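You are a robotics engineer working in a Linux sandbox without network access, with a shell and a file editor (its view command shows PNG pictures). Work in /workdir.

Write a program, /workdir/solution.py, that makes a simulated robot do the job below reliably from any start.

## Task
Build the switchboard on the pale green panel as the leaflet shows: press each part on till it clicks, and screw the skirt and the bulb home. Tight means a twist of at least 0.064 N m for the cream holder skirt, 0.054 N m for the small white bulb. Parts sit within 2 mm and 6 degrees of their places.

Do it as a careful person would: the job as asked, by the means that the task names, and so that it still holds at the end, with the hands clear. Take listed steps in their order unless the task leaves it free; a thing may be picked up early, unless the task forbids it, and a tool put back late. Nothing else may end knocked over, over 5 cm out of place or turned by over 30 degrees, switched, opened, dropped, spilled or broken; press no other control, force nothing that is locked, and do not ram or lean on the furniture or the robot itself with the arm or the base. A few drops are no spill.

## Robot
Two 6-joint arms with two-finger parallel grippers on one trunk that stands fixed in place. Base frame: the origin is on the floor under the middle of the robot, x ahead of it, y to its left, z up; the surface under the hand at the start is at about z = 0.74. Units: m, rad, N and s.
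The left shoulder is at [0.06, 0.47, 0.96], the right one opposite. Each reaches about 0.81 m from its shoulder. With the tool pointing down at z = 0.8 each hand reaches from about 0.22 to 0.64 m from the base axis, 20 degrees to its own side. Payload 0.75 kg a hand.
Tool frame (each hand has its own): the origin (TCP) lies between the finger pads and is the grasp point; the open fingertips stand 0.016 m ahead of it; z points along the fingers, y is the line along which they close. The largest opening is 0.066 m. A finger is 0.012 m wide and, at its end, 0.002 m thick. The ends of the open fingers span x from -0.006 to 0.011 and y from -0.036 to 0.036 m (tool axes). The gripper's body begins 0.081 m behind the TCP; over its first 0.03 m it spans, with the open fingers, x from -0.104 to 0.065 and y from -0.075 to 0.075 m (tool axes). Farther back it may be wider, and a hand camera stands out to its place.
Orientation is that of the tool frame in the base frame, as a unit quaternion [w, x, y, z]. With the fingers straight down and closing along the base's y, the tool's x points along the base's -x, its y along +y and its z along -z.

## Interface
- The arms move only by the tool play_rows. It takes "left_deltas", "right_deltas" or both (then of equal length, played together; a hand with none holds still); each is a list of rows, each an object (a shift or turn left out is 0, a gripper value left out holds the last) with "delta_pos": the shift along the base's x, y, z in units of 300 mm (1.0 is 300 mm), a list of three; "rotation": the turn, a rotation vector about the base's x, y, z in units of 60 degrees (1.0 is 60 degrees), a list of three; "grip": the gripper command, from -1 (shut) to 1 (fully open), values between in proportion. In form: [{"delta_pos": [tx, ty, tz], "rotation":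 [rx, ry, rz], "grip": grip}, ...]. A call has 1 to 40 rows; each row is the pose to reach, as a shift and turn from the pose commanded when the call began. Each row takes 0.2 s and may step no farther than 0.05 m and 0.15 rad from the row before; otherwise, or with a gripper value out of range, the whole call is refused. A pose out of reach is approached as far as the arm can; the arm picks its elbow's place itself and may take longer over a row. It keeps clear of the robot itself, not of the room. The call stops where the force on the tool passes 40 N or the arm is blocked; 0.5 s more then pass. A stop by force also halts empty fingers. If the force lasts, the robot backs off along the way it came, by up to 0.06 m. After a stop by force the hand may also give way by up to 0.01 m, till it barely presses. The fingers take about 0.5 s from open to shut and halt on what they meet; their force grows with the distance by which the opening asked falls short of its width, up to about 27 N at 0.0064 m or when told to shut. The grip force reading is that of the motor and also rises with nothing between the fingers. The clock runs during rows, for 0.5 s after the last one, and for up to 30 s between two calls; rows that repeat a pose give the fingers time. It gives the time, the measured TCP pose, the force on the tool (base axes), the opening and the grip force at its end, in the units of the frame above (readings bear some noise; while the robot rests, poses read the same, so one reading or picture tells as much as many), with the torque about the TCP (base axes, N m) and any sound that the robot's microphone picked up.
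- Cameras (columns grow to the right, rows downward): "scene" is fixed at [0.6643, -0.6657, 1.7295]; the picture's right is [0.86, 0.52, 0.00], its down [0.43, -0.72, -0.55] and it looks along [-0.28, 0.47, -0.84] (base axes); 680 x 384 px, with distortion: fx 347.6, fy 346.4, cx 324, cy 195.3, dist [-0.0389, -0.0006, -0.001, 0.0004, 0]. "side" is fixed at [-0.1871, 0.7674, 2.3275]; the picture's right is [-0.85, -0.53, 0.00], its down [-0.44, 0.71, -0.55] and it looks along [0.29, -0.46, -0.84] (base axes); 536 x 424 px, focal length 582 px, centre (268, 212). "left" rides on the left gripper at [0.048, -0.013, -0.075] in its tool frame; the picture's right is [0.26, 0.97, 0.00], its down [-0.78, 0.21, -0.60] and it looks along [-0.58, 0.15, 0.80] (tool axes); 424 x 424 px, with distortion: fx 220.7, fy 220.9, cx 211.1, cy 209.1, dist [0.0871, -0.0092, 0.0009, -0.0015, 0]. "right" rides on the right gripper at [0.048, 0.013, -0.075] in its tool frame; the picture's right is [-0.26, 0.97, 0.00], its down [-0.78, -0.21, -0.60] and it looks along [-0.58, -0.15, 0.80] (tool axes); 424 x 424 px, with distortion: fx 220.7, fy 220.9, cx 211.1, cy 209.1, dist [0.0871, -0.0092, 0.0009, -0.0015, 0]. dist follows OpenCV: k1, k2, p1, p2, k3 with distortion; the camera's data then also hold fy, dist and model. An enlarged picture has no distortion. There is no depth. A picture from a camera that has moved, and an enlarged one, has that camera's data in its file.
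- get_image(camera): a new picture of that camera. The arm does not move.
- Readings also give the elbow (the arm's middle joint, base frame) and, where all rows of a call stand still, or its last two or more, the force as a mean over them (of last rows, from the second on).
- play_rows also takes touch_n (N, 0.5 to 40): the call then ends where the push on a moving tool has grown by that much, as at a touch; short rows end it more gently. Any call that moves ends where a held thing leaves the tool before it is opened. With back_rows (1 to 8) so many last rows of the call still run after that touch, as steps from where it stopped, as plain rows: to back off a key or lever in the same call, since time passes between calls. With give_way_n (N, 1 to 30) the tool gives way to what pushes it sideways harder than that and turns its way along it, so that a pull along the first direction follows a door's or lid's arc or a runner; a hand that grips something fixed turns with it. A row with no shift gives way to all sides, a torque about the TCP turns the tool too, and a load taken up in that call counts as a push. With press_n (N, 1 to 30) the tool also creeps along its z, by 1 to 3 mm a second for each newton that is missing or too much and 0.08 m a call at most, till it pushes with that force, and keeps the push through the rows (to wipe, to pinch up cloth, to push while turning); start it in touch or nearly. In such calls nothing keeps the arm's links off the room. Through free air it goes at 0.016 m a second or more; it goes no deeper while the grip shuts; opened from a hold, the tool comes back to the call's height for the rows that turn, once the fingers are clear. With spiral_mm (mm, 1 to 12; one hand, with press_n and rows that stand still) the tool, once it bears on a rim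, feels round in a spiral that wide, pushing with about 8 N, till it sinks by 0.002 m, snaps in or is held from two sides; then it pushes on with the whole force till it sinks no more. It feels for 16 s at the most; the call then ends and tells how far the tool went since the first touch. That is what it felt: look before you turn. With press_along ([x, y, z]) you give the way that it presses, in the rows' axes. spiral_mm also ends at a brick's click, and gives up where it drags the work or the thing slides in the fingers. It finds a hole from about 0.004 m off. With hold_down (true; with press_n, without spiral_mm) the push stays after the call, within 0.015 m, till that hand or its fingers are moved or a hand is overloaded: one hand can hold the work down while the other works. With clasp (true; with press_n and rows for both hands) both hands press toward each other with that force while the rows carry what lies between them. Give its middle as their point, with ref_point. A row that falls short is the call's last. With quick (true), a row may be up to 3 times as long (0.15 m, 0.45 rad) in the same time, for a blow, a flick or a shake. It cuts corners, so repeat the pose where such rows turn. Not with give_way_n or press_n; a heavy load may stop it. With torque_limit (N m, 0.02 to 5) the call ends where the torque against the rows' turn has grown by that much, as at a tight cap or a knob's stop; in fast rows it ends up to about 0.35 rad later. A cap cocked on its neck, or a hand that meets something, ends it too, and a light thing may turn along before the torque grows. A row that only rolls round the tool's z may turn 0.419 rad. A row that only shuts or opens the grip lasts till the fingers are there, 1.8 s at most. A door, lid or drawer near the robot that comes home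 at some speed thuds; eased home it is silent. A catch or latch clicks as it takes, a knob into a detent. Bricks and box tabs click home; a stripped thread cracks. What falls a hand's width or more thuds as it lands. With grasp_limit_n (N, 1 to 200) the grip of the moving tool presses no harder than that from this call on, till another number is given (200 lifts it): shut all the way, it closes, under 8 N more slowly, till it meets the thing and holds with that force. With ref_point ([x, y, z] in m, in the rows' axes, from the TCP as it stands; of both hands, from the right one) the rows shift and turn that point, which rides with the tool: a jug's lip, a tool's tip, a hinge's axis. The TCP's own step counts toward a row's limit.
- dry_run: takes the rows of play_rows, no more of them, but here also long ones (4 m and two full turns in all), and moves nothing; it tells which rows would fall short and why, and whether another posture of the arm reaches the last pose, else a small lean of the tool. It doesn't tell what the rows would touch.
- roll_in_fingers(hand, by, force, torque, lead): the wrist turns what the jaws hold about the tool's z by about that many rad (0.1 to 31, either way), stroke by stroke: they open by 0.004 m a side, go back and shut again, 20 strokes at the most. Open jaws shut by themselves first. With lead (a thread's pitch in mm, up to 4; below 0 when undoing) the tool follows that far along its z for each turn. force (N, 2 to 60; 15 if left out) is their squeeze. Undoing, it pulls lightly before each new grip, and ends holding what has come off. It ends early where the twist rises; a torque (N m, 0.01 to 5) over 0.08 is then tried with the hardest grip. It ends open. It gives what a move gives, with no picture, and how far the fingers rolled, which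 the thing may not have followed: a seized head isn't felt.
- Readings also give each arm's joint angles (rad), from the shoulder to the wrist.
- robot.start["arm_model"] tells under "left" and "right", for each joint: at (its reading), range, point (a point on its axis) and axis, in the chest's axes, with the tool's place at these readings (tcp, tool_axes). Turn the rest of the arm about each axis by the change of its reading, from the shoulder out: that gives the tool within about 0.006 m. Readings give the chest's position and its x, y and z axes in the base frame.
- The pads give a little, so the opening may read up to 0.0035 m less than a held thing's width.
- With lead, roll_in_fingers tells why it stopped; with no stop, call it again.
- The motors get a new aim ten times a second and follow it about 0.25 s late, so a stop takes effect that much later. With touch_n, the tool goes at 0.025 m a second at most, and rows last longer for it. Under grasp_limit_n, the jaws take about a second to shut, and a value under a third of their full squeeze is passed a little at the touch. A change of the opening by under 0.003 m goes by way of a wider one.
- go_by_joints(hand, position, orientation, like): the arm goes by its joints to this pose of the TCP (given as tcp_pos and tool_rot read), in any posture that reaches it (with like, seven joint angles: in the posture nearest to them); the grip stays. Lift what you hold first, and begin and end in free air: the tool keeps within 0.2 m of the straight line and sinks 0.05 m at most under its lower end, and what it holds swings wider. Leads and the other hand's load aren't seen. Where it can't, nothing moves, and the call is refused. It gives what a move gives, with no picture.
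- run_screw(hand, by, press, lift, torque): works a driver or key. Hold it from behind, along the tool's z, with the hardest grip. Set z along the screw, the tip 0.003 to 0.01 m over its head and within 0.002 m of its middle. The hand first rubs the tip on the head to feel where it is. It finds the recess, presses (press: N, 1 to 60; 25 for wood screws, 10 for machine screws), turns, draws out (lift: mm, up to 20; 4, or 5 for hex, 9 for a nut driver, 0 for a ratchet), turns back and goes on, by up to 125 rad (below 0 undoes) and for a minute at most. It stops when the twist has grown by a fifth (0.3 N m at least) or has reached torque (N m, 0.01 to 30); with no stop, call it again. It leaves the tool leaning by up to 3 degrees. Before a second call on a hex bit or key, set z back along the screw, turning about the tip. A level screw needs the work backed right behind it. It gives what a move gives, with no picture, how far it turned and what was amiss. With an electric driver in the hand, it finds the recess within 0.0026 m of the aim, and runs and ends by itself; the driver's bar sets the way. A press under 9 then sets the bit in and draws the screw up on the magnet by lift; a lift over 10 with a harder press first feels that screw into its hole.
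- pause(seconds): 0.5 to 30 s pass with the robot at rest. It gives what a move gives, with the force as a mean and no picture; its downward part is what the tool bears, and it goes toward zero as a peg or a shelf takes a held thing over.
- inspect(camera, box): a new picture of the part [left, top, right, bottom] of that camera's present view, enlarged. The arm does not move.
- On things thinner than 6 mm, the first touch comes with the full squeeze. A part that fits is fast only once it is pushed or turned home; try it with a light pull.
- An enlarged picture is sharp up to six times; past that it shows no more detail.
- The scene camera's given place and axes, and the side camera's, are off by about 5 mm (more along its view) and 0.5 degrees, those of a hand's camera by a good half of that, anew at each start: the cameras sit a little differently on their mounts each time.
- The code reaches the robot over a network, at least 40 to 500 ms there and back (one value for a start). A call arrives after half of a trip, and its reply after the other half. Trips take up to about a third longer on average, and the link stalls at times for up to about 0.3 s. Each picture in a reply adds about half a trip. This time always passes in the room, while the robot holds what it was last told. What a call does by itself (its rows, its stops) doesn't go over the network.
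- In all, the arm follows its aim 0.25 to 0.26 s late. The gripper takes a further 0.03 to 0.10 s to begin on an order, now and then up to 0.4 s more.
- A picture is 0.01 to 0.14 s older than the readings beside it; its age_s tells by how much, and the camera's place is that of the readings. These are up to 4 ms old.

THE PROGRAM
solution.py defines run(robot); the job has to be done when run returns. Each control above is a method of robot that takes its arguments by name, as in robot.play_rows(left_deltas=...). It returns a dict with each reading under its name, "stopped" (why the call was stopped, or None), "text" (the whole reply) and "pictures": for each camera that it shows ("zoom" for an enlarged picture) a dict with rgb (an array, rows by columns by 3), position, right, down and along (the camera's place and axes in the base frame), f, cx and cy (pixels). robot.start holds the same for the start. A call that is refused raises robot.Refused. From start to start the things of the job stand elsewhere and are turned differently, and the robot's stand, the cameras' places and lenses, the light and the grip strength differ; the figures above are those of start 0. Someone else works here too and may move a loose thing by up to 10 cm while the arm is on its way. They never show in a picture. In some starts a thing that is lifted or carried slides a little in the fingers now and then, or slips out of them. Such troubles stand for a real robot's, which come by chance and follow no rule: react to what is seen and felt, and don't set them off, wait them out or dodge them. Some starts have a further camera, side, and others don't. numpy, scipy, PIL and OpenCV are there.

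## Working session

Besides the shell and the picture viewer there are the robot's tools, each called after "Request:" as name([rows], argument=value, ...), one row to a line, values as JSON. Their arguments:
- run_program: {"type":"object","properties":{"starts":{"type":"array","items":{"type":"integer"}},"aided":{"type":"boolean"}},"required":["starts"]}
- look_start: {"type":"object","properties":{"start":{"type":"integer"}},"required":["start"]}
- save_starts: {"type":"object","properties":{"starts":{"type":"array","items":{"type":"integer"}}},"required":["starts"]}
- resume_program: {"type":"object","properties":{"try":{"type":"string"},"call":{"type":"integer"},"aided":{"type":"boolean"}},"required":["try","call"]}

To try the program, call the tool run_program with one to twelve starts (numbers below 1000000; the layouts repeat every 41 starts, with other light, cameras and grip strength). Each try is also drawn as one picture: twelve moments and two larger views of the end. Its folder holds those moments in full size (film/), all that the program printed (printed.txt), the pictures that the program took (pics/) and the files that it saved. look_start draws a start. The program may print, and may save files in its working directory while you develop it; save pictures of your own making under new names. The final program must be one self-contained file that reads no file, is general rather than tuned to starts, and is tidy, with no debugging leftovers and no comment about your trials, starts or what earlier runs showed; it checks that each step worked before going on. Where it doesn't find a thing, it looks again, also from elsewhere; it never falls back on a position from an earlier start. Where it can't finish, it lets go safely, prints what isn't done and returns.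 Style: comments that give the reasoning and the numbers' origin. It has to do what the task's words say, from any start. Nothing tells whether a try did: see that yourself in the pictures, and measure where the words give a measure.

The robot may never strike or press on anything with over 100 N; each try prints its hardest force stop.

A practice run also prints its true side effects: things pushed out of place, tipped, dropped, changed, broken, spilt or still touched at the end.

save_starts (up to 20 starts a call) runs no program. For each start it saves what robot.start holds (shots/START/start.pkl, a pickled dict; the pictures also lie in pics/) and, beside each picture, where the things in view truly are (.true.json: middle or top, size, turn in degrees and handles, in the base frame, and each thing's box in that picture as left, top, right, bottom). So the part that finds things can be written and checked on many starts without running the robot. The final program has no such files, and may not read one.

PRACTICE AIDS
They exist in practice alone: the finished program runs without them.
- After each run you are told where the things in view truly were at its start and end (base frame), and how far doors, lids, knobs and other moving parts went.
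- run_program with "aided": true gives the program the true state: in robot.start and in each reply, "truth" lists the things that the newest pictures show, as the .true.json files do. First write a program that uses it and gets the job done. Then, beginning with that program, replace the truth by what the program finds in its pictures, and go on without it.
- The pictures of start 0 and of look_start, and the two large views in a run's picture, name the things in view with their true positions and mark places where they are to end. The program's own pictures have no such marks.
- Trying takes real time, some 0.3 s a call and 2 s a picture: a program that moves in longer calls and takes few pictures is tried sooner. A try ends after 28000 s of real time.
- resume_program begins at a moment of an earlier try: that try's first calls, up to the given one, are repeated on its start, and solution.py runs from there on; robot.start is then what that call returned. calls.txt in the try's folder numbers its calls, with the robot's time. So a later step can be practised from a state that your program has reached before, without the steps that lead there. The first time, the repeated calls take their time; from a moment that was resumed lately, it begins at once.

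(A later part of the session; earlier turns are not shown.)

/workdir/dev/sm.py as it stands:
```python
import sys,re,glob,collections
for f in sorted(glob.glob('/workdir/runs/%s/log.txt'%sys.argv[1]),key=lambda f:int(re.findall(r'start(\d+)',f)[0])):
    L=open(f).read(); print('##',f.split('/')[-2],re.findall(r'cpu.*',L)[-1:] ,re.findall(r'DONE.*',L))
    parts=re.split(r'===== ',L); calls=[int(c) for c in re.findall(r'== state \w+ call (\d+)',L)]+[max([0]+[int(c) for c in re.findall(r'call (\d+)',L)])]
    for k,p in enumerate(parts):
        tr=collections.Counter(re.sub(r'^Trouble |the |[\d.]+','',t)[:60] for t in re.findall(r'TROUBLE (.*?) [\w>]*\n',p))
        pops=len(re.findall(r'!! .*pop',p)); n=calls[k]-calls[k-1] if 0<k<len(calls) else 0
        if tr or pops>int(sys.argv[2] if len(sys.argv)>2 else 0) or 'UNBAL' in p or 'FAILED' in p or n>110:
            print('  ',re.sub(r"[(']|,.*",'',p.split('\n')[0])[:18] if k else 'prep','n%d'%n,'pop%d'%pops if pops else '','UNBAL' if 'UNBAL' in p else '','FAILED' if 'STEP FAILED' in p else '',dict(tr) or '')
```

Request:
run_program(starts=[25,8,0,2,3,6,12,13,16,17,18,19], aided=true)

```text
start 25: the program ran to its end; ended at 2079 s after 1019 calls; force stops 0; side effects: none; picture: runs/027_start25/film.png
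truly, at the start (base frame, m): black circuit breaker middle [0.574, 0.318, 0.77], turned 27.0 degrees; white fuse base middle [0.603, 0.136, 0.758], turned 122.0 degrees; white fuse carrier middle [0.636, 0.308, 0.753], turned -159.0 degrees; brown fuse base middle [0.495, 0.512, 0.749], turned -32.0 degrees; brown fuse carrier middle [0.282, 0.338, 0.751], turned 31.0 degrees; cream light switch middle [0.388, 0.232, 0.761], turned 115.0 degrees; cream light switch middle [0.294, 0.112, 0.757], turned 57.0 degrees; cream light switch middle [0.37, 0.51, 0.752], turned -116.0 degrees; rubber cable bush middle [0.554, -0.014, 0.757], turned -34.0 degrees; rubber cable bush middle [0.276, 0.206, 0.748], turned -79.0 degrees; pilot lamp body middle [0.533, 0.399, 0.761], turned -154.0 degrees; red lamp lens middle [0.458, 0.251, 0.757], turned 16.0 degrees; grey fan regulator middle [0.587, -0.29, 0.766], turned 162.0 degrees; black regulator knob middle [0.614, -0.128, 0.753], turned -23.0 degrees; outlet contact base middle [0.575, -0.216, 0.759], turned -59.0 degrees; white outlet cover middle [0.394, -0.319, 0.755], turned 11.0 degrees
truly, at the end (base frame, m): black circuit breaker middle [0.487, 0.124, 0.785], turned 90.0 degrees; white fuse base middle [0.487, 0.076, 0.773], turned 90.0 degrees; white fuse carrier middle [0.486, 0.076, 0.784], turned -90.0 degrees; brown fuse base middle [0.487, 0.032, 0.773], turned 89.0 degrees; brown fuse carrier middle [0.486, 0.032, 0.784], turned 90.0 degrees; cream light switch middle [0.409, 0.09, 0.775], turned 90.0 degrees; cream light switch middle [0.409, 0.128, 0.775], turned 90.0 degrees; cream light switch middle [0.409, 0.052, 0.775], turned -90.0 degrees; rubber cable bush middle [0.364, 0.109, 0.772],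 turned 42.0 degrees; rubber cable bush middle [0.364, 0.069, 0.772], turned 116.0 degrees; pilot lamp body middle [0.494, -0.003, 0.776], turned -5.0 degrees; red lamp lens middle [0.494, -0.003, 0.789], turned -154.0 degrees; grey fan regulator middle [0.403, -0.001, 0.78], turned -90.0 degrees; black regulator knob middle [0.403, -0.001, 0.795], turned -19.0 degrees; outlet contact base middle [0.403, -0.07, 0.773], turned 90.0 degrees; white outlet cover middle [0.403, -0.07, 0.782], turned -90.0 degrees
DONE [] {}

start 8: the program ran to its end; ended at 2910 s after 1638 calls; force stops 0; side effects: none; picture: runs/027_start8/film.png
truly, at the start (base frame, m): black circuit breaker middle [0.467, 0.372, 0.77], turned -26.0 degrees; white fuse base middle [0.665, 0.373, 0.756], turned -108.0 degrees; white fuse carrier middle [0.345, 0.439, 0.753], turned 135.0 degrees; brown fuse base middle [0.56, 0.393, 0.758], turned -60.0 degrees; brown fuse carrier middle [0.571, 0.314, 0.762], turned -164.0 degrees; cream light switch middle [0.389, 0.179, 0.761], turned -13.0 degrees; cream light switch middle [0.635, 0.263, 0.761], turned -101.0 degrees; cream light switch middle [0.444, 0.245, 0.761], turned -65.0 degrees; rubber cable bush middle [0.366, 0.116, 0.757], turned -170.0 degrees; rubber cable bush middle [0.443, 0.436, 0.748], turned -172.0 degrees; pilot lamp body middle [0.668, 0.161, 0.752], turned -59.0 degrees; red lamp lens middle [0.351, 0.264, 0.748], turned -11.0 degrees; grey fan regulator middle [0.647, -0.191, 0.766], turned -15.0 degrees; black regulator knob middle [0.347, -0.176, 0.748], turned 155.0 degrees; outlet contact base middle [0.569, -0.209, 0.759], turned 44.0 degrees; white outlet cover middle [0.545, -0.409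, 0.755], turned 178.0 degrees
truly, at the end (base frame, m): black circuit breaker middle [0.537, 0.075, 0.785], turned 90.0 degrees; white fuse base middle [0.537, 0.027, 0.773], turned -90.0 degrees; white fuse carrier middle [0.538, 0.03, 0.794], turned -69.0 degrees; brown fuse base middle [0.537, -0.017, 0.773], turned -90.0 degrees; brown fuse carrier middle [0.537, -0.017, 0.785], turned -90.0 degrees; cream light switch middle [0.459, 0.079, 0.775], turned -90.0 degrees; cream light switch middle [0.459, 0.041, 0.775], turned -90.0 degrees; cream light switch middle [0.444, 0.245, 0.761], turned -65.0 degrees; rubber cable bush middle [0.366, 0.116, 0.757], turned -170.0 degrees; rubber cable bush middle [0.443, 0.436, 0.748], turned -172.0 degrees; pilot lamp body middle [0.668, 0.161, 0.752], turned -59.0 degrees; red lamp lens middle [0.351, 0.264, 0.748], turned -11.0 degrees; grey fan regulator middle [0.647, -0.191, 0.766], turned -15.0 degrees; black regulator knob middle [0.347, -0.176, 0.748], turned 155.0 degrees; outlet contact base middle [0.569, -0.209, 0.759], turned 44.0 degrees; white outlet cover middle [0.545, -0.409, 0.755], turned 178.0 degrees
FAILED [3] SystemError('dev time cap')

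start 0: the program ran to its end; ended at 2030 s after 1060 calls; force stops 0; side effects: none; picture: runs/027_start0/film.png
truly, at the start (base frame, m): black circuit breaker middle [0.453, 0.325, 0.761], turned 171.0 degrees; white fuse base middle [0.517, 0.093, 0.758], turned 111.0 degrees; white fuse carrier middle [0.558, 0.234, 0.762], turned 137.0 degrees; brown fuse base middle [0.626, 0.149, 0.755], turned 118.0 degrees; brown fuse carrier middle [0.521, 0.173, 0.762], turned 170.0 degrees; cream light switch middle [0.618, -0.129, 0.758], turned 110.0 degrees; cream light switch middle [0.323, 0.069, 0.761], turned -112.0 degrees; cream light switch middle [0.43, 0.037, 0.761], turned 161.0 degrees; rubber cable bush middle [0.292, 0.309, 0.748], turned 177.0 degrees; rubber cable bush middle [0.385, 0.263, 0.748], turned 73.0 degrees; pilot lamp body middle [0.637, 0.074, 0.752], turned -161.0 degrees; red lamp lens middle [0.42, 0.266, 0.748], turned -18.0 degrees; grey fan regulator middle [0.301, -0.304, 0.763], turned -82.0 degrees; black regulator knob middle [0.497, -0.379, 0.757], turned -52.0 degrees; outlet contact base middle [0.369, -0.514, 0.759], turned -109.0 degrees; white outlet cover middle [0.498, -0.55, 0.755], turned -111.0 degrees
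truly, at the end (base frame, m): black circuit breaker middle [0.489, -0.074, 0.785], turned 90.0 degrees; white fuse base middle [0.489, -0.122, 0.773], turned 90.0 degrees; white fuse carrier middle [0.489, -0.122, 0.785], turned 90.0 degrees; brown fuse base middle [0.489, -0.166, 0.773], turned 90.0 degrees; brown fuse carrier middle [0.489, -0.166, 0.784], turned 90.0 degrees; cream light switch middle [0.411, -0.108, 0.775], turned -90.0 degrees; cream light switch middle [0.411, -0.146, 0.775], turned 90.0 degrees; cream light switch middle [0.411, -0.07, 0.775], turned 90.0 degrees; rubber cable bush middle [0.366, -0.089, 0.772], turned -74.0 degrees; rubber cable bush middle [0.366, -0.129, 0.772], turned -95.0 degrees; pilot lamp body middle [0.496, -0.201, 0.776], turned 115.0 degrees; red lamp lens middle [0.496, -0.201, 0.789], turned 150.0 degrees; grey fan regulator middle [0.405, -0.199, 0.78], turned -90.0 degrees; black regulator knob middle [0.405, -0.199, 0.795], turned 45.0 degrees; outlet contact base middle [0.405, -0.268, 0.773], turned 90.0 degrees; white outlet cover middle [0.405, -0.268, 0.782], turned -91.0 degrees
DONE [] {}

start 2: the program ran to its end; ended at 2238 s after 1089 calls; force stops 0; side effects: none; picture: runs/027_start2/film.png
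truly, at the start (base frame, m): black circuit breaker middle [0.554, 0.108, 0.77], turned 147.0 degrees; white fuse base middle [0.45, 0.099, 0.758], turned -64.0 degrees; white fuse carrier middle [0.556, 0.309, 0.758], turned 176.0 degrees; brown fuse base middle [0.621, 0.272, 0.758], turned -143.0 degrees; brown fuse carrier middle [0.35, 0.208, 0.753], turned -12.0 degrees; cream light switch middle [0.346, -0.142, 0.752], turned 177.0 degrees; cream light switch middle [0.619, -0.038, 0.761], turned 47.0 degrees; cream light switch middle [0.353, 0.275, 0.758], turned 143.0 degrees; rubber cable bush middle [0.348, 0.33, 0.748], turned 100.0 degrees; rubber cable bush middle [0.348, -0.018, 0.746], turned 108.0 degrees; pilot lamp body middle [0.614, 0.19, 0.761], turned 73.0 degrees; red lamp lens middle [0.419, 0.228, 0.757], turned 165.0 degrees; grey fan regulator middle [0.528, -0.486, 0.766], turned -62.0 degrees; black regulator knob middle [0.622, -0.232, 0.757], turned -9.0 degrees; outlet contact base middle [0.389, -0.428, 0.759], turned 135.0 degrees; white outlet cover middle [0.778, -0.442, 0.746], turned 126.0 degrees
truly, at the end (base frame, m): black circuit breaker middle [0.537, -0.026, 0.785], turned 90.0 degrees; white fuse base middle [0.537, -0.074, 0.773], turned 90.0 degrees; white fuse carrier middle [0.536, -0.074, 0.784], turned 90.0 degrees; brown fuse base middle [0.537, -0.118, 0.773], turned -90.0 degrees; brown fuse carrier middle [0.536, -0.118, 0.784], turned 90.0 degrees; cream light switch middle [0.459, -0.022, 0.775], turned 90.0 degrees; cream light switch middle [0.459, -0.06, 0.775], turned 90.0 degrees; cream light switch middle [0.459, -0.098, 0.775], turned -90.0 degrees; rubber cable bush middle [0.414, -0.081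, 0.772], turned -92.0 degrees; rubber cable bush middle [0.414, -0.041, 0.772], turned 175.0 degrees; pilot lamp body middle [0.544, -0.153, 0.776], turned -141.0 degrees; red lamp lens middle [0.544, -0.153, 0.789], turned 176.0 degrees; grey fan regulator middle [0.453, -0.151, 0.78], turned -180.0 degrees; black regulator knob middle [0.453, -0.151, 0.795], turned 12.0 degrees; outlet contact base middle [0.453, -0.22, 0.773], turned -90.0 degrees; white outlet cover middle [0.453, -0.22, 0.782], turned 90.0 degrees
DONE [] {}

start 3: the program ran to its end; ended at 1825 s after 1054 calls; force stops 0; side effects: none; picture: runs/027_start3/film.png
truly, at the start (base frame, m): black circuit breaker middle [0.511, 0.171, 0.77], turned -57.0 degrees; white fuse base middle [0.377, 0.355, 0.749], turned -21.0 degrees; white fuse carrier middle [0.492, 0.277, 0.762], turned 60.0 degrees; brown fuse base middle [0.435, 0.242, 0.758], turned -178.0 degrees; brown fuse carrier middle [0.483, 0.361, 0.753], turned -82.0 degrees; cream light switch middle [0.3, -0.181, 0.757], turned -93.0 degrees; cream light switch middle [0.356, 0.177, 0.761], turned 113.0 degrees; cream light switch middle [0.623, 0.034, 0.757], turned -107.0 degrees; rubber cable bush middle [0.515, 0.062, 0.757], turned 116.0 degrees; rubber cable bush middle [0.518, -0.276, 0.757], turned -12.0 degrees; pilot lamp body middle [0.651, 0.161, 0.752], turned 104.0 degrees; red lamp lens middle [0.287, 0.009, 0.748], turned 125.0 degrees; grey fan regulator middle [0.617, -0.341, 0.763], turned -21.0 degrees; black regulator knob middle [0.457, -0.384, 0.757], turned 118.0 degrees; outlet contact base middle [0.341, -0.481, 0.759], turned 89.0 degrees; white outlet cover middle [0.307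, -0.232, 0.753], turned 89.0 degrees
truly, at the end (base frame, m): black circuit breaker middle [0.487, -0.026, 0.785], turned -90.0 degrees; white fuse base middle [0.487, -0.074, 0.773], turned -90.0 degrees; white fuse carrier middle [0.486, -0.074, 0.784], turned -90.0 degrees; brown fuse base middle [0.487, -0.118, 0.773], turned 90.0 degrees; brown fuse carrier middle [0.486, -0.118, 0.784], turned -90.0 degrees; cream light switch middle [0.409, -0.022, 0.775], turned 90.0 degrees; cream light switch middle [0.409, -0.098, 0.775], turned -90.0 degrees; cream light switch middle [0.409, -0.06, 0.775], turned -90.0 degrees; rubber cable bush middle [0.364, -0.041, 0.772], turned 93.0 degrees; rubber cable bush middle [0.364, -0.081, 0.772], turned 117.0 degrees; pilot lamp body middle [0.494, -0.153, 0.776], turned -33.0 degrees; red lamp lens middle [0.494, -0.153, 0.789], turned 147.0 degrees; grey fan regulator middle [0.403, -0.151, 0.78], turned -180.0 degrees; black regulator knob middle [0.403, -0.151, 0.795], turned 61.0 degrees; outlet contact base middle [0.403, -0.22, 0.773], turned -90.0 degrees; white outlet cover middle [0.403, -0.22, 0.782], turned 90.0 degrees
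DONE [] {}

start 6: the program ran to its end; ended at 1926 s after 994 calls; force stops 0; side effects: none; picture: runs/027_start6/film.png
truly, at the start (base frame, m): black circuit breaker middle [0.615, 0.344, 0.768], turned -24.0 degrees; white fuse base middle [0.509, 0.358, 0.758], turned -168.0 degrees; white fuse carrier middle [0.616, 0.188, 0.753], turned -174.0 degrees; brown fuse base middle [0.511, 0.487, 0.749], turned 128.0 degrees; brown fuse carrier middle [0.416, 0.524, 0.753], turned -24.0 degrees; cream light switch middle [0.624, 0.069, 0.752], turned -170.0 degrees; cream light switch middle [0.383, 0.273, 0.761], turned -54.0 degrees; cream light switch middle [0.3, 0.25, 0.757], turned -62.0 degrees; rubber cable bush middle [0.491, 0.18, 0.757], turned -45.0 degrees; rubber cable bush middle [0.323, -0.097, 0.757], turned 157.0 degrees; pilot lamp body middle [0.319, 0.387, 0.761], turned 129.0 degrees; red lamp lens middle [0.279, 0.426, 0.748], turned 75.0 degrees; grey fan regulator middle [0.366, -0.421, 0.761], turned -104.0 degrees; black regulator knob middle [0.277, 0.015, 0.748], turned 21.0 degrees; outlet contact base middle [0.304, -0.278, 0.756], turned 0.0 degrees; white outlet cover middle [0.41, -0.162, 0.755], turned 30.0 degrees
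truly, at the end (base frame, m): black circuit breaker middle [0.489, 0.125, 0.785], turned -90.0 degrees; white fuse base middle [0.488, 0.077, 0.773], turned -90.0 degrees; white fuse carrier middle [0.488, 0.077, 0.785], turned 89.0 degrees; brown fuse base middle [0.488, 0.033, 0.773], turned -90.0 degrees; brown fuse carrier middle [0.488, 0.033, 0.785], turned 90.0 degrees; cream light switch middle [0.411, 0.091, 0.775], turned -90.0 degrees; cream light switch middle [0.411, 0.129, 0.775], turned 90.0 degrees; cream light switch middle [0.41, 0.053, 0.775], turned -90.0 degrees; rubber cable bush middle [0.366, 0.11, 0.772], turned 116.0 degrees; rubber cable bush middle [0.365, 0.07, 0.772], turned 17.0 degrees; pilot lamp body middle [0.495, -0.002, 0.776], turned 22.0 degrees; red lamp lens middle [0.495, -0.002, 0.789], turned 153.0 degrees; grey fan regulator middle [0.404, 0.0, 0.78], turned 90.0 degrees; black regulator knob middle [0.404, 0.0, 0.795], turned -136.0 degrees; outlet contact base middle [0.404, -0.069, 0.773], turned -90.0 degrees; white outlet cover middle [0.404, -0.069, 0.782], turned -91.0 degrees
DONE [] {}

start 12: the program ran to its end; ended at 1944 s after 970 calls; force stops 0; side effects: none; picture: runs/027_start12/film.png
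truly, at the start (base frame, m): black circuit breaker middle [0.359, 0.265, 0.77], turned -49.0 degrees; white fuse base middle [0.425, 0.444, 0.749], turned 120.0 degrees; white fuse carrier middle [0.287, 0.177, 0.753], turned -177.0 degrees; brown fuse base middle [0.337, 0.46, 0.749], turned -169.0 degrees; brown fuse carrier middle [0.541, 0.176, 0.762], turned -61.0 degrees; cream light switch middle [0.69, 0.303, 0.752], turned -172.0 degrees; cream light switch middle [0.621, 0.266, 0.757], turned -123.0 degrees; cream light switch middle [0.344, 0.329, 0.761], turned 83.0 degrees; rubber cable bush middle [0.283, 0.111, 0.748], turned 159.0 degrees; rubber cable bush middle [0.476, 0.202, 0.757], turned 40.0 degrees; pilot lamp body middle [0.632, 0.443, 0.752], turned 107.0 degrees; red lamp lens middle [0.562, 0.394, 0.757], turned -178.0 degrees; grey fan regulator middle [0.389, -0.286, 0.766], turned -87.0 degrees; black regulator knob middle [0.33, -0.291, 0.757], turned -70.0 degrees; outlet contact base middle [0.438, -0.509, 0.75], turned 82.0 degrees; white outlet cover middle [0.403, -0.437, 0.755], turned -2.0 degrees
truly, at the end (base frame, m): black circuit breaker middle [0.488, 0.076, 0.785], turned 90.0 degrees; white fuse base middle [0.488, 0.028, 0.773], turned -90.0 degrees; white fuse carrier middle [0.487, 0.028, 0.784], turned 90.0 degrees; brown fuse base middle [0.488, -0.016, 0.773], turned -90.0 degrees; brown fuse carrier middle [0.487, -0.016, 0.784], turned -90.0 degrees; cream light switch middle [0.41, 0.042, 0.775], turned 90.0 degrees; cream light switch middle [0.41, 0.08, 0.775], turned -90.0 degrees; cream light switch middle [0.41, 0.004, 0.775], turned -90.0 degrees; rubber cable bush middle [0.365, 0.021, 0.772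], turned 72.0 degrees; rubber cable bush middle [0.365, 0.061, 0.772], turned 33.0 degrees; pilot lamp body middle [0.495, -0.051, 0.776], turned 102.0 degrees; red lamp lens middle [0.495, -0.051, 0.789], turned -124.0 degrees; grey fan regulator middle [0.404, -0.049, 0.78], turned 180.0 degrees; black regulator knob middle [0.404, -0.049, 0.795], turned 145.0 degrees; outlet contact base middle [0.404, -0.118, 0.773], turned 90.0 degrees; white outlet cover middle [0.404, -0.118, 0.782], turned -90.0 degrees
DONE [] {}

start 13: the program ran to its end; ended at 2172 s after 1022 calls; force stops 0; side effects: none; picture: runs/027_start13/film.png
truly, at the start (base frame, m): black circuit breaker middle [0.591, -0.182, 0.77], turned 101.0 degrees; white fuse base middle [0.399, 0.25, 0.758], turned 127.0 degrees; white fuse carrier middle [0.634, -0.029, 0.751], turned -153.0 degrees; brown fuse base middle [0.627, 0.093, 0.749], turned 3.0 degrees; brown fuse carrier middle [0.316, 0.255, 0.762], turned -61.0 degrees; cream light switch middle [0.328, 0.071, 0.761], turned 149.0 degrees; cream light switch middle [0.426, 0.367, 0.752], turned -68.0 degrees; cream light switch middle [0.42, 0.091, 0.761], turned -117.0 degrees; rubber cable bush middle [0.497, 0.125, 0.757], turned -164.0 degrees; pilot lamp body middle [0.419, 0.313, 0.749], turned 90.0 degrees; red lamp lens middle [0.557, 0.195, 0.757], turned -51.0 degrees; grey fan regulator middle [0.603, -0.249, 0.766], turned 130.0 degrees; black regulator knob middle [0.514, -0.414, 0.757], turned 34.0 degrees; outlet contact base middle [0.582, -0.336, 0.759], turned 34.0 degrees; white outlet cover middle [0.445, -0.397, 0.755], turned -35.0 degrees; lamp holder base middle [0.3, -0.259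, 0.765], turned -178.0 degrees
truly, at the end (base frame, m): black circuit breaker middle [0.49, -0.024, 0.785], turned 90.0 degrees; white fuse base middle [0.49, -0.072, 0.773], turned -90.0 degrees; white fuse carrier middle [0.49, -0.072, 0.785], turned 91.0 degrees; brown fuse base middle [0.49, -0.116, 0.773], turned -90.0 degrees; brown fuse carrier middle [0.489, -0.116, 0.784], turned 90.0 degrees; cream light switch middle [0.412, -0.02, 0.775], turned 90.0 degrees; cream light switch middle [0.412, -0.096, 0.775], turned 90.0 degrees; cream light switch middle [0.412, -0.058, 0.775], turned 90.0 degrees; rubber cable bush middle [0.367, -0.039, 0.772], turned 167.0 degrees; pilot lamp body middle [0.497, -0.151, 0.776], turned 133.0 degrees; red lamp lens middle [0.497, -0.151, 0.789], turned -178.0 degrees; grey fan regulator middle [0.406, -0.149, 0.78], turned -90.0 degrees; black regulator knob middle [0.406, -0.149, 0.795], turned -139.0 degrees; outlet contact base middle [0.406, -0.218, 0.773], turned -90.0 degrees; white outlet cover middle [0.406, -0.218, 0.782], turned -91.0 degrees; lamp holder base middle [0.49, -0.21, 0.782], turned -29.0 degrees
DONE [] {}

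start 16: the program ran to its end; ended at 1157 s after 635 calls; force stops 0; side effects: none; picture: runs/027_start16/film.png
truly, at the start (base frame, m): black circuit breaker middle [0.581, 0.083, 0.77], turned 140.0 degrees; white fuse base middle [0.685, 0.33, 0.749], turned -169.0 degrees; white fuse carrier middle [0.339, 0.287, 0.762], turned 121.0 degrees; brown fuse base middle [0.476, 0.459, 0.749], turned -153.0 degrees; brown fuse carrier middle [0.574, 0.352, 0.762], turned 41.0 degrees; cream light switch middle [0.293, 0.205, 0.752], turned 9.0 degrees; cream light switch middle [0.461, 0.358, 0.761], turned 36.0 degrees; cream light switch middle [0.355, 0.414, 0.757], turned 0.0 degrees; rubber cable bush middle [0.496, 0.184, 0.757], turned 51.0 degrees; rubber cable bush middle [0.564, 0.303, 0.757], turned -83.0 degrees; pilot lamp body middle [0.528, 0.336, 0.761], turned 109.0 degrees; red lamp lens middle [0.386, 0.361, 0.757], turned 44.0 degrees; grey fan regulator middle [0.597, -0.288, 0.766], turned 147.0 degrees; black regulator knob middle [0.306, -0.383, 0.753], turned -5.0 degrees; outlet contact base middle [0.412, -0.47, 0.755], turned 25.0 degrees; white outlet cover middle [0.529, -0.417, 0.755], turned 36.0 degrees
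truly, at the end (base frame, m): black circuit breaker middle [0.475, 0.136, 0.786], turned 91.0 degrees; white fuse base middle [0.476, 0.088, 0.773], turned 91.0 degrees; white fuse carrier middle [0.475, 0.089, 0.784], turned -89.0 degrees; brown fuse base middle [0.476, 0.044, 0.773], turned -90.0 degrees; brown fuse carrier middle [0.476, 0.045, 0.784], turned -90.0 degrees; cream light switch middle [0.397, 0.14, 0.775], turned -89.0 degrees; cream light switch middle [0.397, 0.102, 0.775], turned 91.0 degrees; cream light switch middle [0.398, 0.064, 0.775], turned -90.0 degrees; rubber cable bush middle [0.352, 0.12, 0.772], turned 32.0 degrees; rubber cable bush middle [0.353, 0.08, 0.772], turned 154.0 degrees; pilot lamp body middle [0.276, -0.106, 0.752], turned -175.0 degrees; red lamp lens middle [0.371, 0.42, 0.757], turned 45.0 degrees; grey fan regulator middle [0.416, -0.222, 0.766], turned -15.0 degrees; black regulator knob middle [0.293, -0.344, 0.752], turned 65.0 degrees; outlet contact base middle [0.415, -0.468, 0.75], turned 26.0 degrees; white outlet cover middle [0.52, -0.356, 0.755], turned 36.0 degrees
FAILED [10, 11, 14] Trouble(Trouble('the seat is not to be made out'))

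start 17: the program ran to its end; ended at 1771 s after 1039 calls; force stops 0; side effects: none; picture: runs/027_start17/film.png
truly, at the start (base frame, m): black circuit breaker middle [0.411, 0.128, 0.77], turned -2.0 degrees; white fuse base middle [0.294, 0.258, 0.758], turned 117.0 degrees; white fuse carrier middle [0.445, 0.414, 0.753], turned 157.0 degrees; brown fuse base middle [0.473, 0.177, 0.758], turned 80.0 degrees; brown fuse carrier middle [0.329, 0.096, 0.762], turned -57.0 degrees; cream light switch middle [0.49, 0.305, 0.761], turned -131.0 degrees; cream light switch middle [0.257, -0.126, 0.758], turned -27.0 degrees; cream light switch middle [0.587, 0.157, 0.752], turned -151.0 degrees; rubber cable bush middle [0.57, -0.146, 0.746], turned 90.0 degrees; rubber cable bush middle [0.512, -0.115, 0.757], turned -144.0 degrees; pilot lamp body middle [0.246, 0.203, 0.752], turned -57.0 degrees; red lamp lens middle [0.621, 0.251, 0.748], turned -119.0 degrees; grey fan regulator middle [0.36, -0.259, 0.766], turned 30.0 degrees; black regulator knob middle [0.57, -0.306, 0.748], turned -126.0 degrees; outlet contact base middle [0.496, -0.462, 0.759], turned 103.0 degrees; white outlet cover middle [0.315, -0.44, 0.755], turned -55.0 degrees
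truly, at the end (base frame, m): black circuit breaker middle [0.439, 0.026, 0.785], turned -90.0 degrees; white fuse base middle [0.439, -0.022, 0.773], turned -90.0 degrees; white fuse carrier middle [0.438, -0.022, 0.784], turned -90.0 degrees; brown fuse base middle [0.439, -0.066, 0.773], turned 90.0 degrees; brown fuse carrier middle [0.439, -0.066, 0.784], turned -90.0 degrees; cream light switch middle [0.361, -0.046, 0.775], turned -90.0 degrees; cream light switch middle [0.361, 0.03, 0.775], turned -90.0 degrees; cream light switch middle [0.361, -0.008, 0.775], turned -90.0 degrees; rubber cable bush middle [0.316, -0.029, 0.772], turned -136.0 degrees; rubber cable bush middle [0.316, 0.011, 0.772], turned -57.0 degrees; pilot lamp body middle [0.446, -0.101, 0.776], turned -132.0 degrees; red lamp lens middle [0.446, -0.101, 0.789], turned 142.0 degrees; grey fan regulator middle [0.355, -0.099, 0.78], turned 90.0 degrees; black regulator knob middle [0.355, -0.099, 0.795], turned 91.0 degrees; outlet contact base middle [0.355, -0.168, 0.773], turned 90.0 degrees; white outlet cover middle [0.355, -0.168, 0.782], turned -90.0 degrees
DONE [] {}

start 18: the program ran to its end; ended at 1981 s after 1166 calls; force stops 0; side effects: none; picture: runs/027_start18/film.png
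truly, at the start (base frame, m): black circuit breaker middle [0.548, 0.104, 0.77], turned 170.0 degrees; white fuse base middle [0.628, 0.033, 0.749], turned -179.0 degrees; white fuse carrier middle [0.399, 0.327, 0.753], turned -89.0 degrees; brown fuse base middle [0.521, 0.224, 0.758], turned 173.0 degrees; brown fuse carrier middle [0.536, 0.29, 0.762], turned -73.0 degrees; cream light switch middle [0.382, -0.281, 0.761], turned -88.0 degrees; cream light switch middle [0.639, 0.126, 0.752], turned -145.0 degrees; cream light switch middle [0.405, 0.112, 0.761], turned 2.0 degrees; rubber cable bush middle [0.345, 0.358, 0.748], turned 125.0 degrees; rubber cable bush middle [0.563, -0.143, 0.757], turned 16.0 degrees; pilot lamp body middle [0.299, 0.047, 0.749], turned -87.0 degrees; red lamp lens middle [0.285, 0.274, 0.748], turned 54.0 degrees; grey fan regulator middle [0.338, -0.392, 0.766], turned -4.0 degrees; black regulator knob middle [0.585, -0.363, 0.757], turned -44.0 degrees; outlet contact base middle [0.406, -0.455, 0.759], turned -177.0 degrees; white outlet cover middle [0.459, -0.598, 0.746], turned 7.0 degrees
truly, at the end (base frame, m): black circuit breaker middle [0.489, -0.024, 0.785], turned -90.0 degrees; white fuse base middle [0.489, -0.072, 0.773], turned 90.0 degrees; white fuse carrier middle [0.488, -0.072, 0.784], turned 90.0 degrees; brown fuse base middle [0.489, -0.116, 0.773], turned 90.0 degrees; brown fuse carrier middle [0.488, -0.116, 0.785], turned 90.0 degrees; cream light switch middle [0.411, -0.096, 0.775], turned -90.0 degrees; cream light switch middle [0.411, -0.02, 0.775], turned -90.0 degrees; cream light switch middle [0.411, -0.058, 0.775], turned 90.0 degrees; rubber cable bush middle [0.366, -0.079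, 0.772], turned -78.0 degrees; rubber cable bush middle [0.366, -0.039, 0.772], turned 38.0 degrees; pilot lamp body middle [0.496, -0.151, 0.776], turned 50.0 degrees; red lamp lens middle [0.496, -0.151, 0.789], turned 14.0 degrees; grey fan regulator middle [0.405, -0.149, 0.78], turned 0.0 degrees; black regulator knob middle [0.405, -0.149, 0.795], turned -119.0 degrees; outlet contact base middle [0.405, -0.218, 0.773], turned 90.0 degrees; white outlet cover middle [0.405, -0.218, 0.782], turned -90.0 degrees
DONE [] {}

start 19: the program ran to its end; ended at 1827 s after 1012 calls; force stops 0; side effects: none; picture: runs/027_start19/film.png
truly, at the start (base frame, m): black circuit breaker middle [0.573, -0.065, 0.77], turned -27.0 degrees; white fuse base middle [0.548, 0.17, 0.758], turned -13.0 degrees; white fuse carrier middle [0.346, 0.222, 0.762], turned -154.0 degrees; brown fuse base middle [0.407, 0.08, 0.758], turned -171.0 degrees; brown fuse carrier middle [0.498, 0.306, 0.759], turned 7.0 degrees; cream light switch middle [0.623, 0.23, 0.757], turned 90.0 degrees; cream light switch middle [0.34, 0.336, 0.752], turned -75.0 degrees; cream light switch middle [0.562, 0.268, 0.761], turned 44.0 degrees; rubber cable bush middle [0.405, 0.307, 0.746], turned 179.0 degrees; rubber cable bush middle [0.573, 0.0, 0.757], turned 113.0 degrees; pilot lamp body middle [0.466, 0.351, 0.752], turned 58.0 degrees; red lamp lens middle [0.348, 0.076, 0.757], turned 39.0 degrees; grey fan regulator middle [0.573, -0.338, 0.766], turned 63.0 degrees; black regulator knob middle [0.373, -0.446, 0.757], turned 31.0 degrees; outlet contact base middle [0.534, -0.488, 0.759], turned -77.0 degrees; white outlet cover middle [0.322, -0.354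, 0.755], turned 91.0 degrees
truly, at the end (base frame, m): black circuit breaker middle [0.489, -0.024, 0.785], turned -90.0 degrees; white fuse base middle [0.489, -0.072, 0.773], turned 90.0 degrees; white fuse carrier middle [0.489, -0.072, 0.785], turned -90.0 degrees; brown fuse base middle [0.489, -0.116, 0.773], turned 90.0 degrees; brown fuse carrier middle [0.488, -0.116, 0.784], turned 90.0 degrees; cream light switch middle [0.411, -0.02, 0.775], turned 90.0 degrees; cream light switch middle [0.411, -0.058, 0.775], turned 90.0 degrees; cream light switch middle [0.411, -0.096, 0.775], turned -90.0 degrees; rubber cable bush middle [0.366, -0.079, 0.772], turned 105.0 degrees; rubber cable bush middle [0.366, -0.039, 0.772], turned 145.0 degrees; pilot lamp body middle [0.496, -0.151, 0.776], turned -96.0 degrees; red lamp lens middle [0.496, -0.151, 0.789], turned 4.0 degrees; grey fan regulator middle [0.405, -0.149, 0.78], turned 180.0 degrees; black regulator knob middle [0.405, -0.149, 0.795], turned 159.0 degrees; outlet contact base middle [0.405, -0.218, 0.773], turned 90.0 degrees; white outlet cover middle [0.405, -0.218, 0.782], turned 90.0 degrees
DONE [] {}
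```

```bash
cd /workdir; python3 dev/sm.py '027_*' | cut -c1-260
```

```text
## 027_start0 ['cpu 180 real 2136 rss 775'] ['DONE [] {}']
   16 skirt n106 pop1   
   18 bulb n159 pop1   
## 027_start2 ['cpu 202 real 2327 rss 768'] ['DONE [] {}']
   prep n0    {'breaker is not where it was': 1}
   3 white carrier n66 pop1   
   12 knob n46 pop1   
   18 bulb n128 pop1   
## 027_start3 ['cpu 185 real 2027 rss 728'] ['DONE [] {}']
   16 skirt n143 pop1   {'out of reach': 1}
   17 cover n49 pop1   
   18 bulb n133 pop1   
## 027_start6 ['cpu 166 real 2126 rss 794'] ['DONE [] {}']
   16 skirt n128 pop1   
   17 cover n43 pop1   
   18 bulb n148 pop1   
## 027_start8 ['cpu 666 real 3000 rss 380'] []
   3 white carrier n1293   FAILED {'fingers have met something': 1, 'Missing white carrier is not in its seat as it should be': 2, 'white carrier is not to be found': 6}
## 027_start12 ['cpu 158 real 2089 rss 746'] ['DONE [] {}']
   5 switch n48    {'switch is not in fingers': 1}
   12 knob n50 pop1   {'knob does not go into its seat': 1}
   17 cover n50 pop1   
   18 bulb n179 pop2   
## 027_start13 ['cpu 189 real 2311 rss 712'] ['DONE [] {}']
   13 lens n67 pop1   
   16 skirt n112    {'skirt does not go down onto its thread': 1}
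   18 bulb n131 pop1   
## 027_start16 ['cpu 126 real 1318 rss 410'] []
   10 regulator n61   FAILED {'seat is not to be made out': 6}
   11 lamp body n91 pop1  FAILED {'seat is not to be made out': 6}
   14 holder n0   FAILED {'seat is not to be made out': 6}
## 027_start17 ['cpu 188 real 1988 rss 722'] ['DONE [] {}']
   8 bush n47    {'bush is not where it was': 1}
   11 lamp body n72    {'lamp body does not go into its seat': 1}
   13 lens n71 pop3   
   14 holder n45    {'holder does not go into its seat': 1}
   16 skirt n105    {'skirt does not go down onto its thread': 1}
   18 bulb n147 pop2   
## 027_start18 ['cpu 227 real 2210 rss 786'] ['DONE [] {}']
   prep n0    {'Stuck no grasp takes white base': 2}
   13 lens n78 pop2   
   17 cover n48 pop1   
   18 bulb n178 pop2   {'bulb does not go down onto its thread': 2}
## 027_start19 ['cpu 193 real 2030 rss 713'] ['DONE [] {}']
   5 switch n53    {'fingers have met something': 1}
   12 knob n47 pop1   
   13 lens n54 pop1   
   18 bulb n131 pop1   
## 027_start25 ['cpu 162 real 2212 rss 743'] ['DONE [] {}']
   11 lamp body n38 pop1   
   13 lens n47 pop1   
   16 skirt n124 pop2   
   17 cover n47 pop1   
   18 bulb n146 pop1   
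```

```bash
cd /workdir && grep -E "TRUTH|stroke h|=====|MEND|heard" runs/027_start0/log.txt | awk '/===== 16/{p=1} p' | cut -c1-170 | sed 's/\[.*\] push/push/' | head -90
```

```text
===== 16 ('skirt', 'holder')
      TRUTH 
      TRUTH 
      TRUTH 
      TRUTH 
      TRUTH 
      TRUTH 
  !! call 779 fetch>set_on>slide_in>steer ['heard: pop']
     in0 [-1.16  0.03  5.96] [0.23 0.59 0.15] [-1.9 -1.   5.7] 43.1 ['heard: pop']
  MEND 1 holder
      TRUTH 
  !! call 787 secure>mend>press_again>grip_gently>open_to ['heard: snap']
      TRUTH 
   stroke h 6.4 turned 120 dz -1.0 tw 0.00>-0.01 w 43.9 sq 8.2 push 4 loose 0 
      TRUTH 
   stroke h 5.2 turned 120 dz -1.1 tw 0.01>0.08 w 44.5 sq 8.0 push 4 loose 0 
      TRUTH 
   stroke h 4.3 turned 120 dz -1.4 tw -0.01>0.05 w 43.3 sq 8.2 push 4 loose 0 
      TRUTH 
   stroke h 3.4 turned 120 dz -1.2 tw 0.02>0.09 w 44.2 sq 8.2 push 4 loose 0 
      TRUTH 
   stroke h 2.5 turned 120 dz -1.1 tw 0.01>0.05 w 44.3 sq 8.3 push 4 loose 0 
      TRUTH 
   stroke h 1.5 turned 120 dz -1.5 tw 0.04>0.18 w 43.3 sq 7.9 push 4 loose 0 
      TRUTH 
   stroke h 0.5 turned 30 dz -1.0 tw 0.02>-0.09 w 44.0 sq 8.2 push 4 loose 0 STOP
      TRUTH 
   stroke h 0.6 turned 5 dz 0.3 tw 0.04>-0.10 w 43.4 sq 8.7 push 4 loose 0 STOP
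      TRUTH 
      TRUTH 
===== 17 ('cover', 'outlet base')
  !! call 896 secure>push_home>press ['heard: snap']
===== 18 ('bulb', 'holder')
      TRUTH 
      TRUTH 
      TRUTH 
      TRUTH 
      TRUTH 
      TRUTH 
      TRUTH 
      TRUTH 
      TRUTH 
      TRUTH 
      TRUTH 
      TRUTH 
   stroke h 10.5 turned 120 dz -1.8 tw 0.00>0.04 w 43.9 sq 7.8 push 4 loose 0 
      TRUTH 
  !! call 964 secure>screw_home>stroke ['heard: pop']
   stroke h 9.3 turned 120 dz -2.1 tw -0.02>0.00 w 44.0 sq 7.9 push 4 loose 1 
      TRUTH 
   stroke h 8.3 turned 120 dz -1.4 tw -0.01>0.05 w 43.8 sq 8.2 push 4 loose 1 
      TRUTH 
   stroke h 7.0 turned 120 dz -1.8 tw 0.05>0.04 w 43.6 sq 8.3 push 4 loose 1 
      TRUTH 
   stroke h 5.8 turned 120 dz -1.6 tw -0.02>0.00 w 43.8 sq 8.9 push 4 loose 1 
      TRUTH 
   stroke h 4.6 turned 120 dz -1.6 tw -0.04>0.07 w 43.6 sq 7.6 push 4 loose 1 
      TRUTH 
   stroke h 3.4 turned 120 dz -1.3 tw 0.00>0.04 w 44.0 sq 7.9 push 4 loose 1 
      TRUTH 
   stroke h 2.1 turned 120 dz -2.3 tw 0.03>0.03 w 43.6 sq 7.9 push 4 loose 1 
      TRUTH 
   stroke h 1.3 turned 120 dz -4.4 tw 0.01>0.02 w 41.6 sq 8.2 push 4 loose 1 
      TRUTH 
   stroke h 1.4 turned 120 dz -3.3 tw 0.04>0.20 w 42.4 sq 16.8 push 9 loose 1 
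      TRUTH 
   stroke h 1.3 turned 60 dz -0.4 tw -0.01>-0.16 w 41.9 sq 26.2 push 14 loose 1 STOP
      TRUTH 
   stroke h 1.1 turned 10 dz -0.2 tw 0.03>-0.07 w 42.4 sq 25.8 push 14 loose 1 STOP
      TRUTH 
  MEND 1 holder
      TRUTH 
  !! call 1055 secure>mend>press_again>press ['heard: snap']
      TRUTH 
```

```bash
cd /workdir && grep -l -i "skirt" shots/*/pics/*.true.json | head; grep -l -i "bulb" shots/*/pics/*.true.json | head -3; grep -l -i "holder" shots/*/pics/*.true.json | head -20;  grep -E "TRUTH ." runs/027_start*/log.txt | cut -c1-200 | head -50
```

```text
shots/13/pics/000_left.true.json
shots/13/pics/000_right.true.json
shots/13/pics/000_scene.true.json
shots/13/pics/000_side.true.json
runs/027_start13/log.txt:      TRUTH base z763.0..801.0 yaw -164.0 tilt 0
runs/027_start13/log.txt:      TRUTH base z763.0..801.0 yaw -164.0 tilt 0
runs/027_start13/log.txt:      TRUTH base z763.0..801.0 yaw -164.0 tilt 0
runs/027_start13/log.txt:      TRUTH base z763.0..801.0 yaw -164.0 tilt 0
runs/027_start13/log.txt:      TRUTH base z763.0..801.0 yaw -164.0 tilt 0
runs/027_start13/log.txt:      TRUTH base z763.0..801.0 yaw -164.0 tilt 0
runs/027_start13/log.txt:      TRUTH base z763.0..801.0 yaw -164.0 tilt 0
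runs/027_start13/log.txt:      TRUTH base z763.0..801.0 yaw -164.0 tilt 0
runs/027_start13/log.txt:      TRUTH base z763.0..801.0 yaw -164.0 tilt 0
runs/027_start13/log.txt:      TRUTH base z763.0..801.0 yaw -164.0 tilt 0
runs/027_start13/log.txt:      TRUTH base z763.0..801.0 yaw -164.0 tilt 0
runs/027_start13/log.txt:      TRUTH base z763.0..801.0 yaw -164.0 tilt 0
runs/027_start13/log.txt:      TRUTH base z763.0..801.0 yaw -164.0 tilt 0
runs/027_start13/log.txt:      TRUTH base z763.0..801.0 yaw -164.0 tilt 0
runs/027_start13/log.txt:      TRUTH base z763.0..801.0 yaw -164.0 tilt 0
runs/027_start13/log.txt:      TRUTH base z763.0..801.0 yaw -164.0 tilt 0
runs/027_start13/log.txt:      TRUTH base z763.0..801.0 yaw -164.0 tilt 0
runs/027_start13/log.txt:      TRUTH base z763.0..801.0 yaw -164.0 tilt 0
runs/027_start13/log.txt:      TRUTH base z763.0..801.0 yaw -164.0 tilt 0
runs/027_start13/log.txt:      TRUTH base z763.0..801.0 yaw -164.0 tilt 0
runs/027_start13/log.txt:      TRUTH base z763.0..801.0 yaw -164.0 tilt 0
runs/027_start13/log.txt:      TRUTH base z763.0..801.0 yaw -164.0 tilt 0
runs/027_start13/log.txt:      TRUTH base z763.0..801.0 yaw -164.0 tilt 0
runs/027_start13/log.txt:      TRUTH base z763.0..801.0 yaw -164.0 tilt 0
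runs/027_start13/log.txt:      TRUTH base z763.0..801.0 yaw -164.0 tilt 0
runs/027_start13/log.txt:      TRUTH base z763.0..801.0 yaw -164.0 tilt 0
runs/027_start13/log.txt:      TRUTH base z763.0..801.0 yaw -164.0 tilt 0
runs/027_start13/log.txt:      TRUTH base z763.0..801.0 yaw -164.0 tilt 0
runs/027_start13/log.txt:      TRUTH base z763.0..801.0 yaw -164.0 tilt 0
runs/027_start13/log.txt:      TRUTH base z763.0..801.0 yaw -164.0 tilt 0
runs/027_start13/log.txt:      TRUTH base z763.0..801.0 yaw -165.0 tilt 0
runs/027_start13/log.txt:      TRUTH base z763.0..801.0 yaw -166.0 tilt 0
runs/027_start13/log.txt:      TRUTH base z763.0..801.0 yaw -169.0 tilt 0
runs/027_start13/log.txt:      TRUTH base z763.0..801.0 yaw -169.0 tilt 0
runs/027_start13/log.txt:      TRUTH base z763.0..801.0 yaw 121.0 tilt 0
runs/027_start13/log.txt:      TRUTH base z763.0..801.0 yaw 3.0 tilt 0
runs/027_start13/log.txt:      TRUTH base z763.0..801.0 yaw -29.0 tilt 0
runs/027_start13/log.txt:      TRUTH base z763.0..801.0 yaw -29.0 tilt 0
runs/027_start13/log.txt:      TRUTH base z763.0..801.0 yaw -29.0 tilt 0
```

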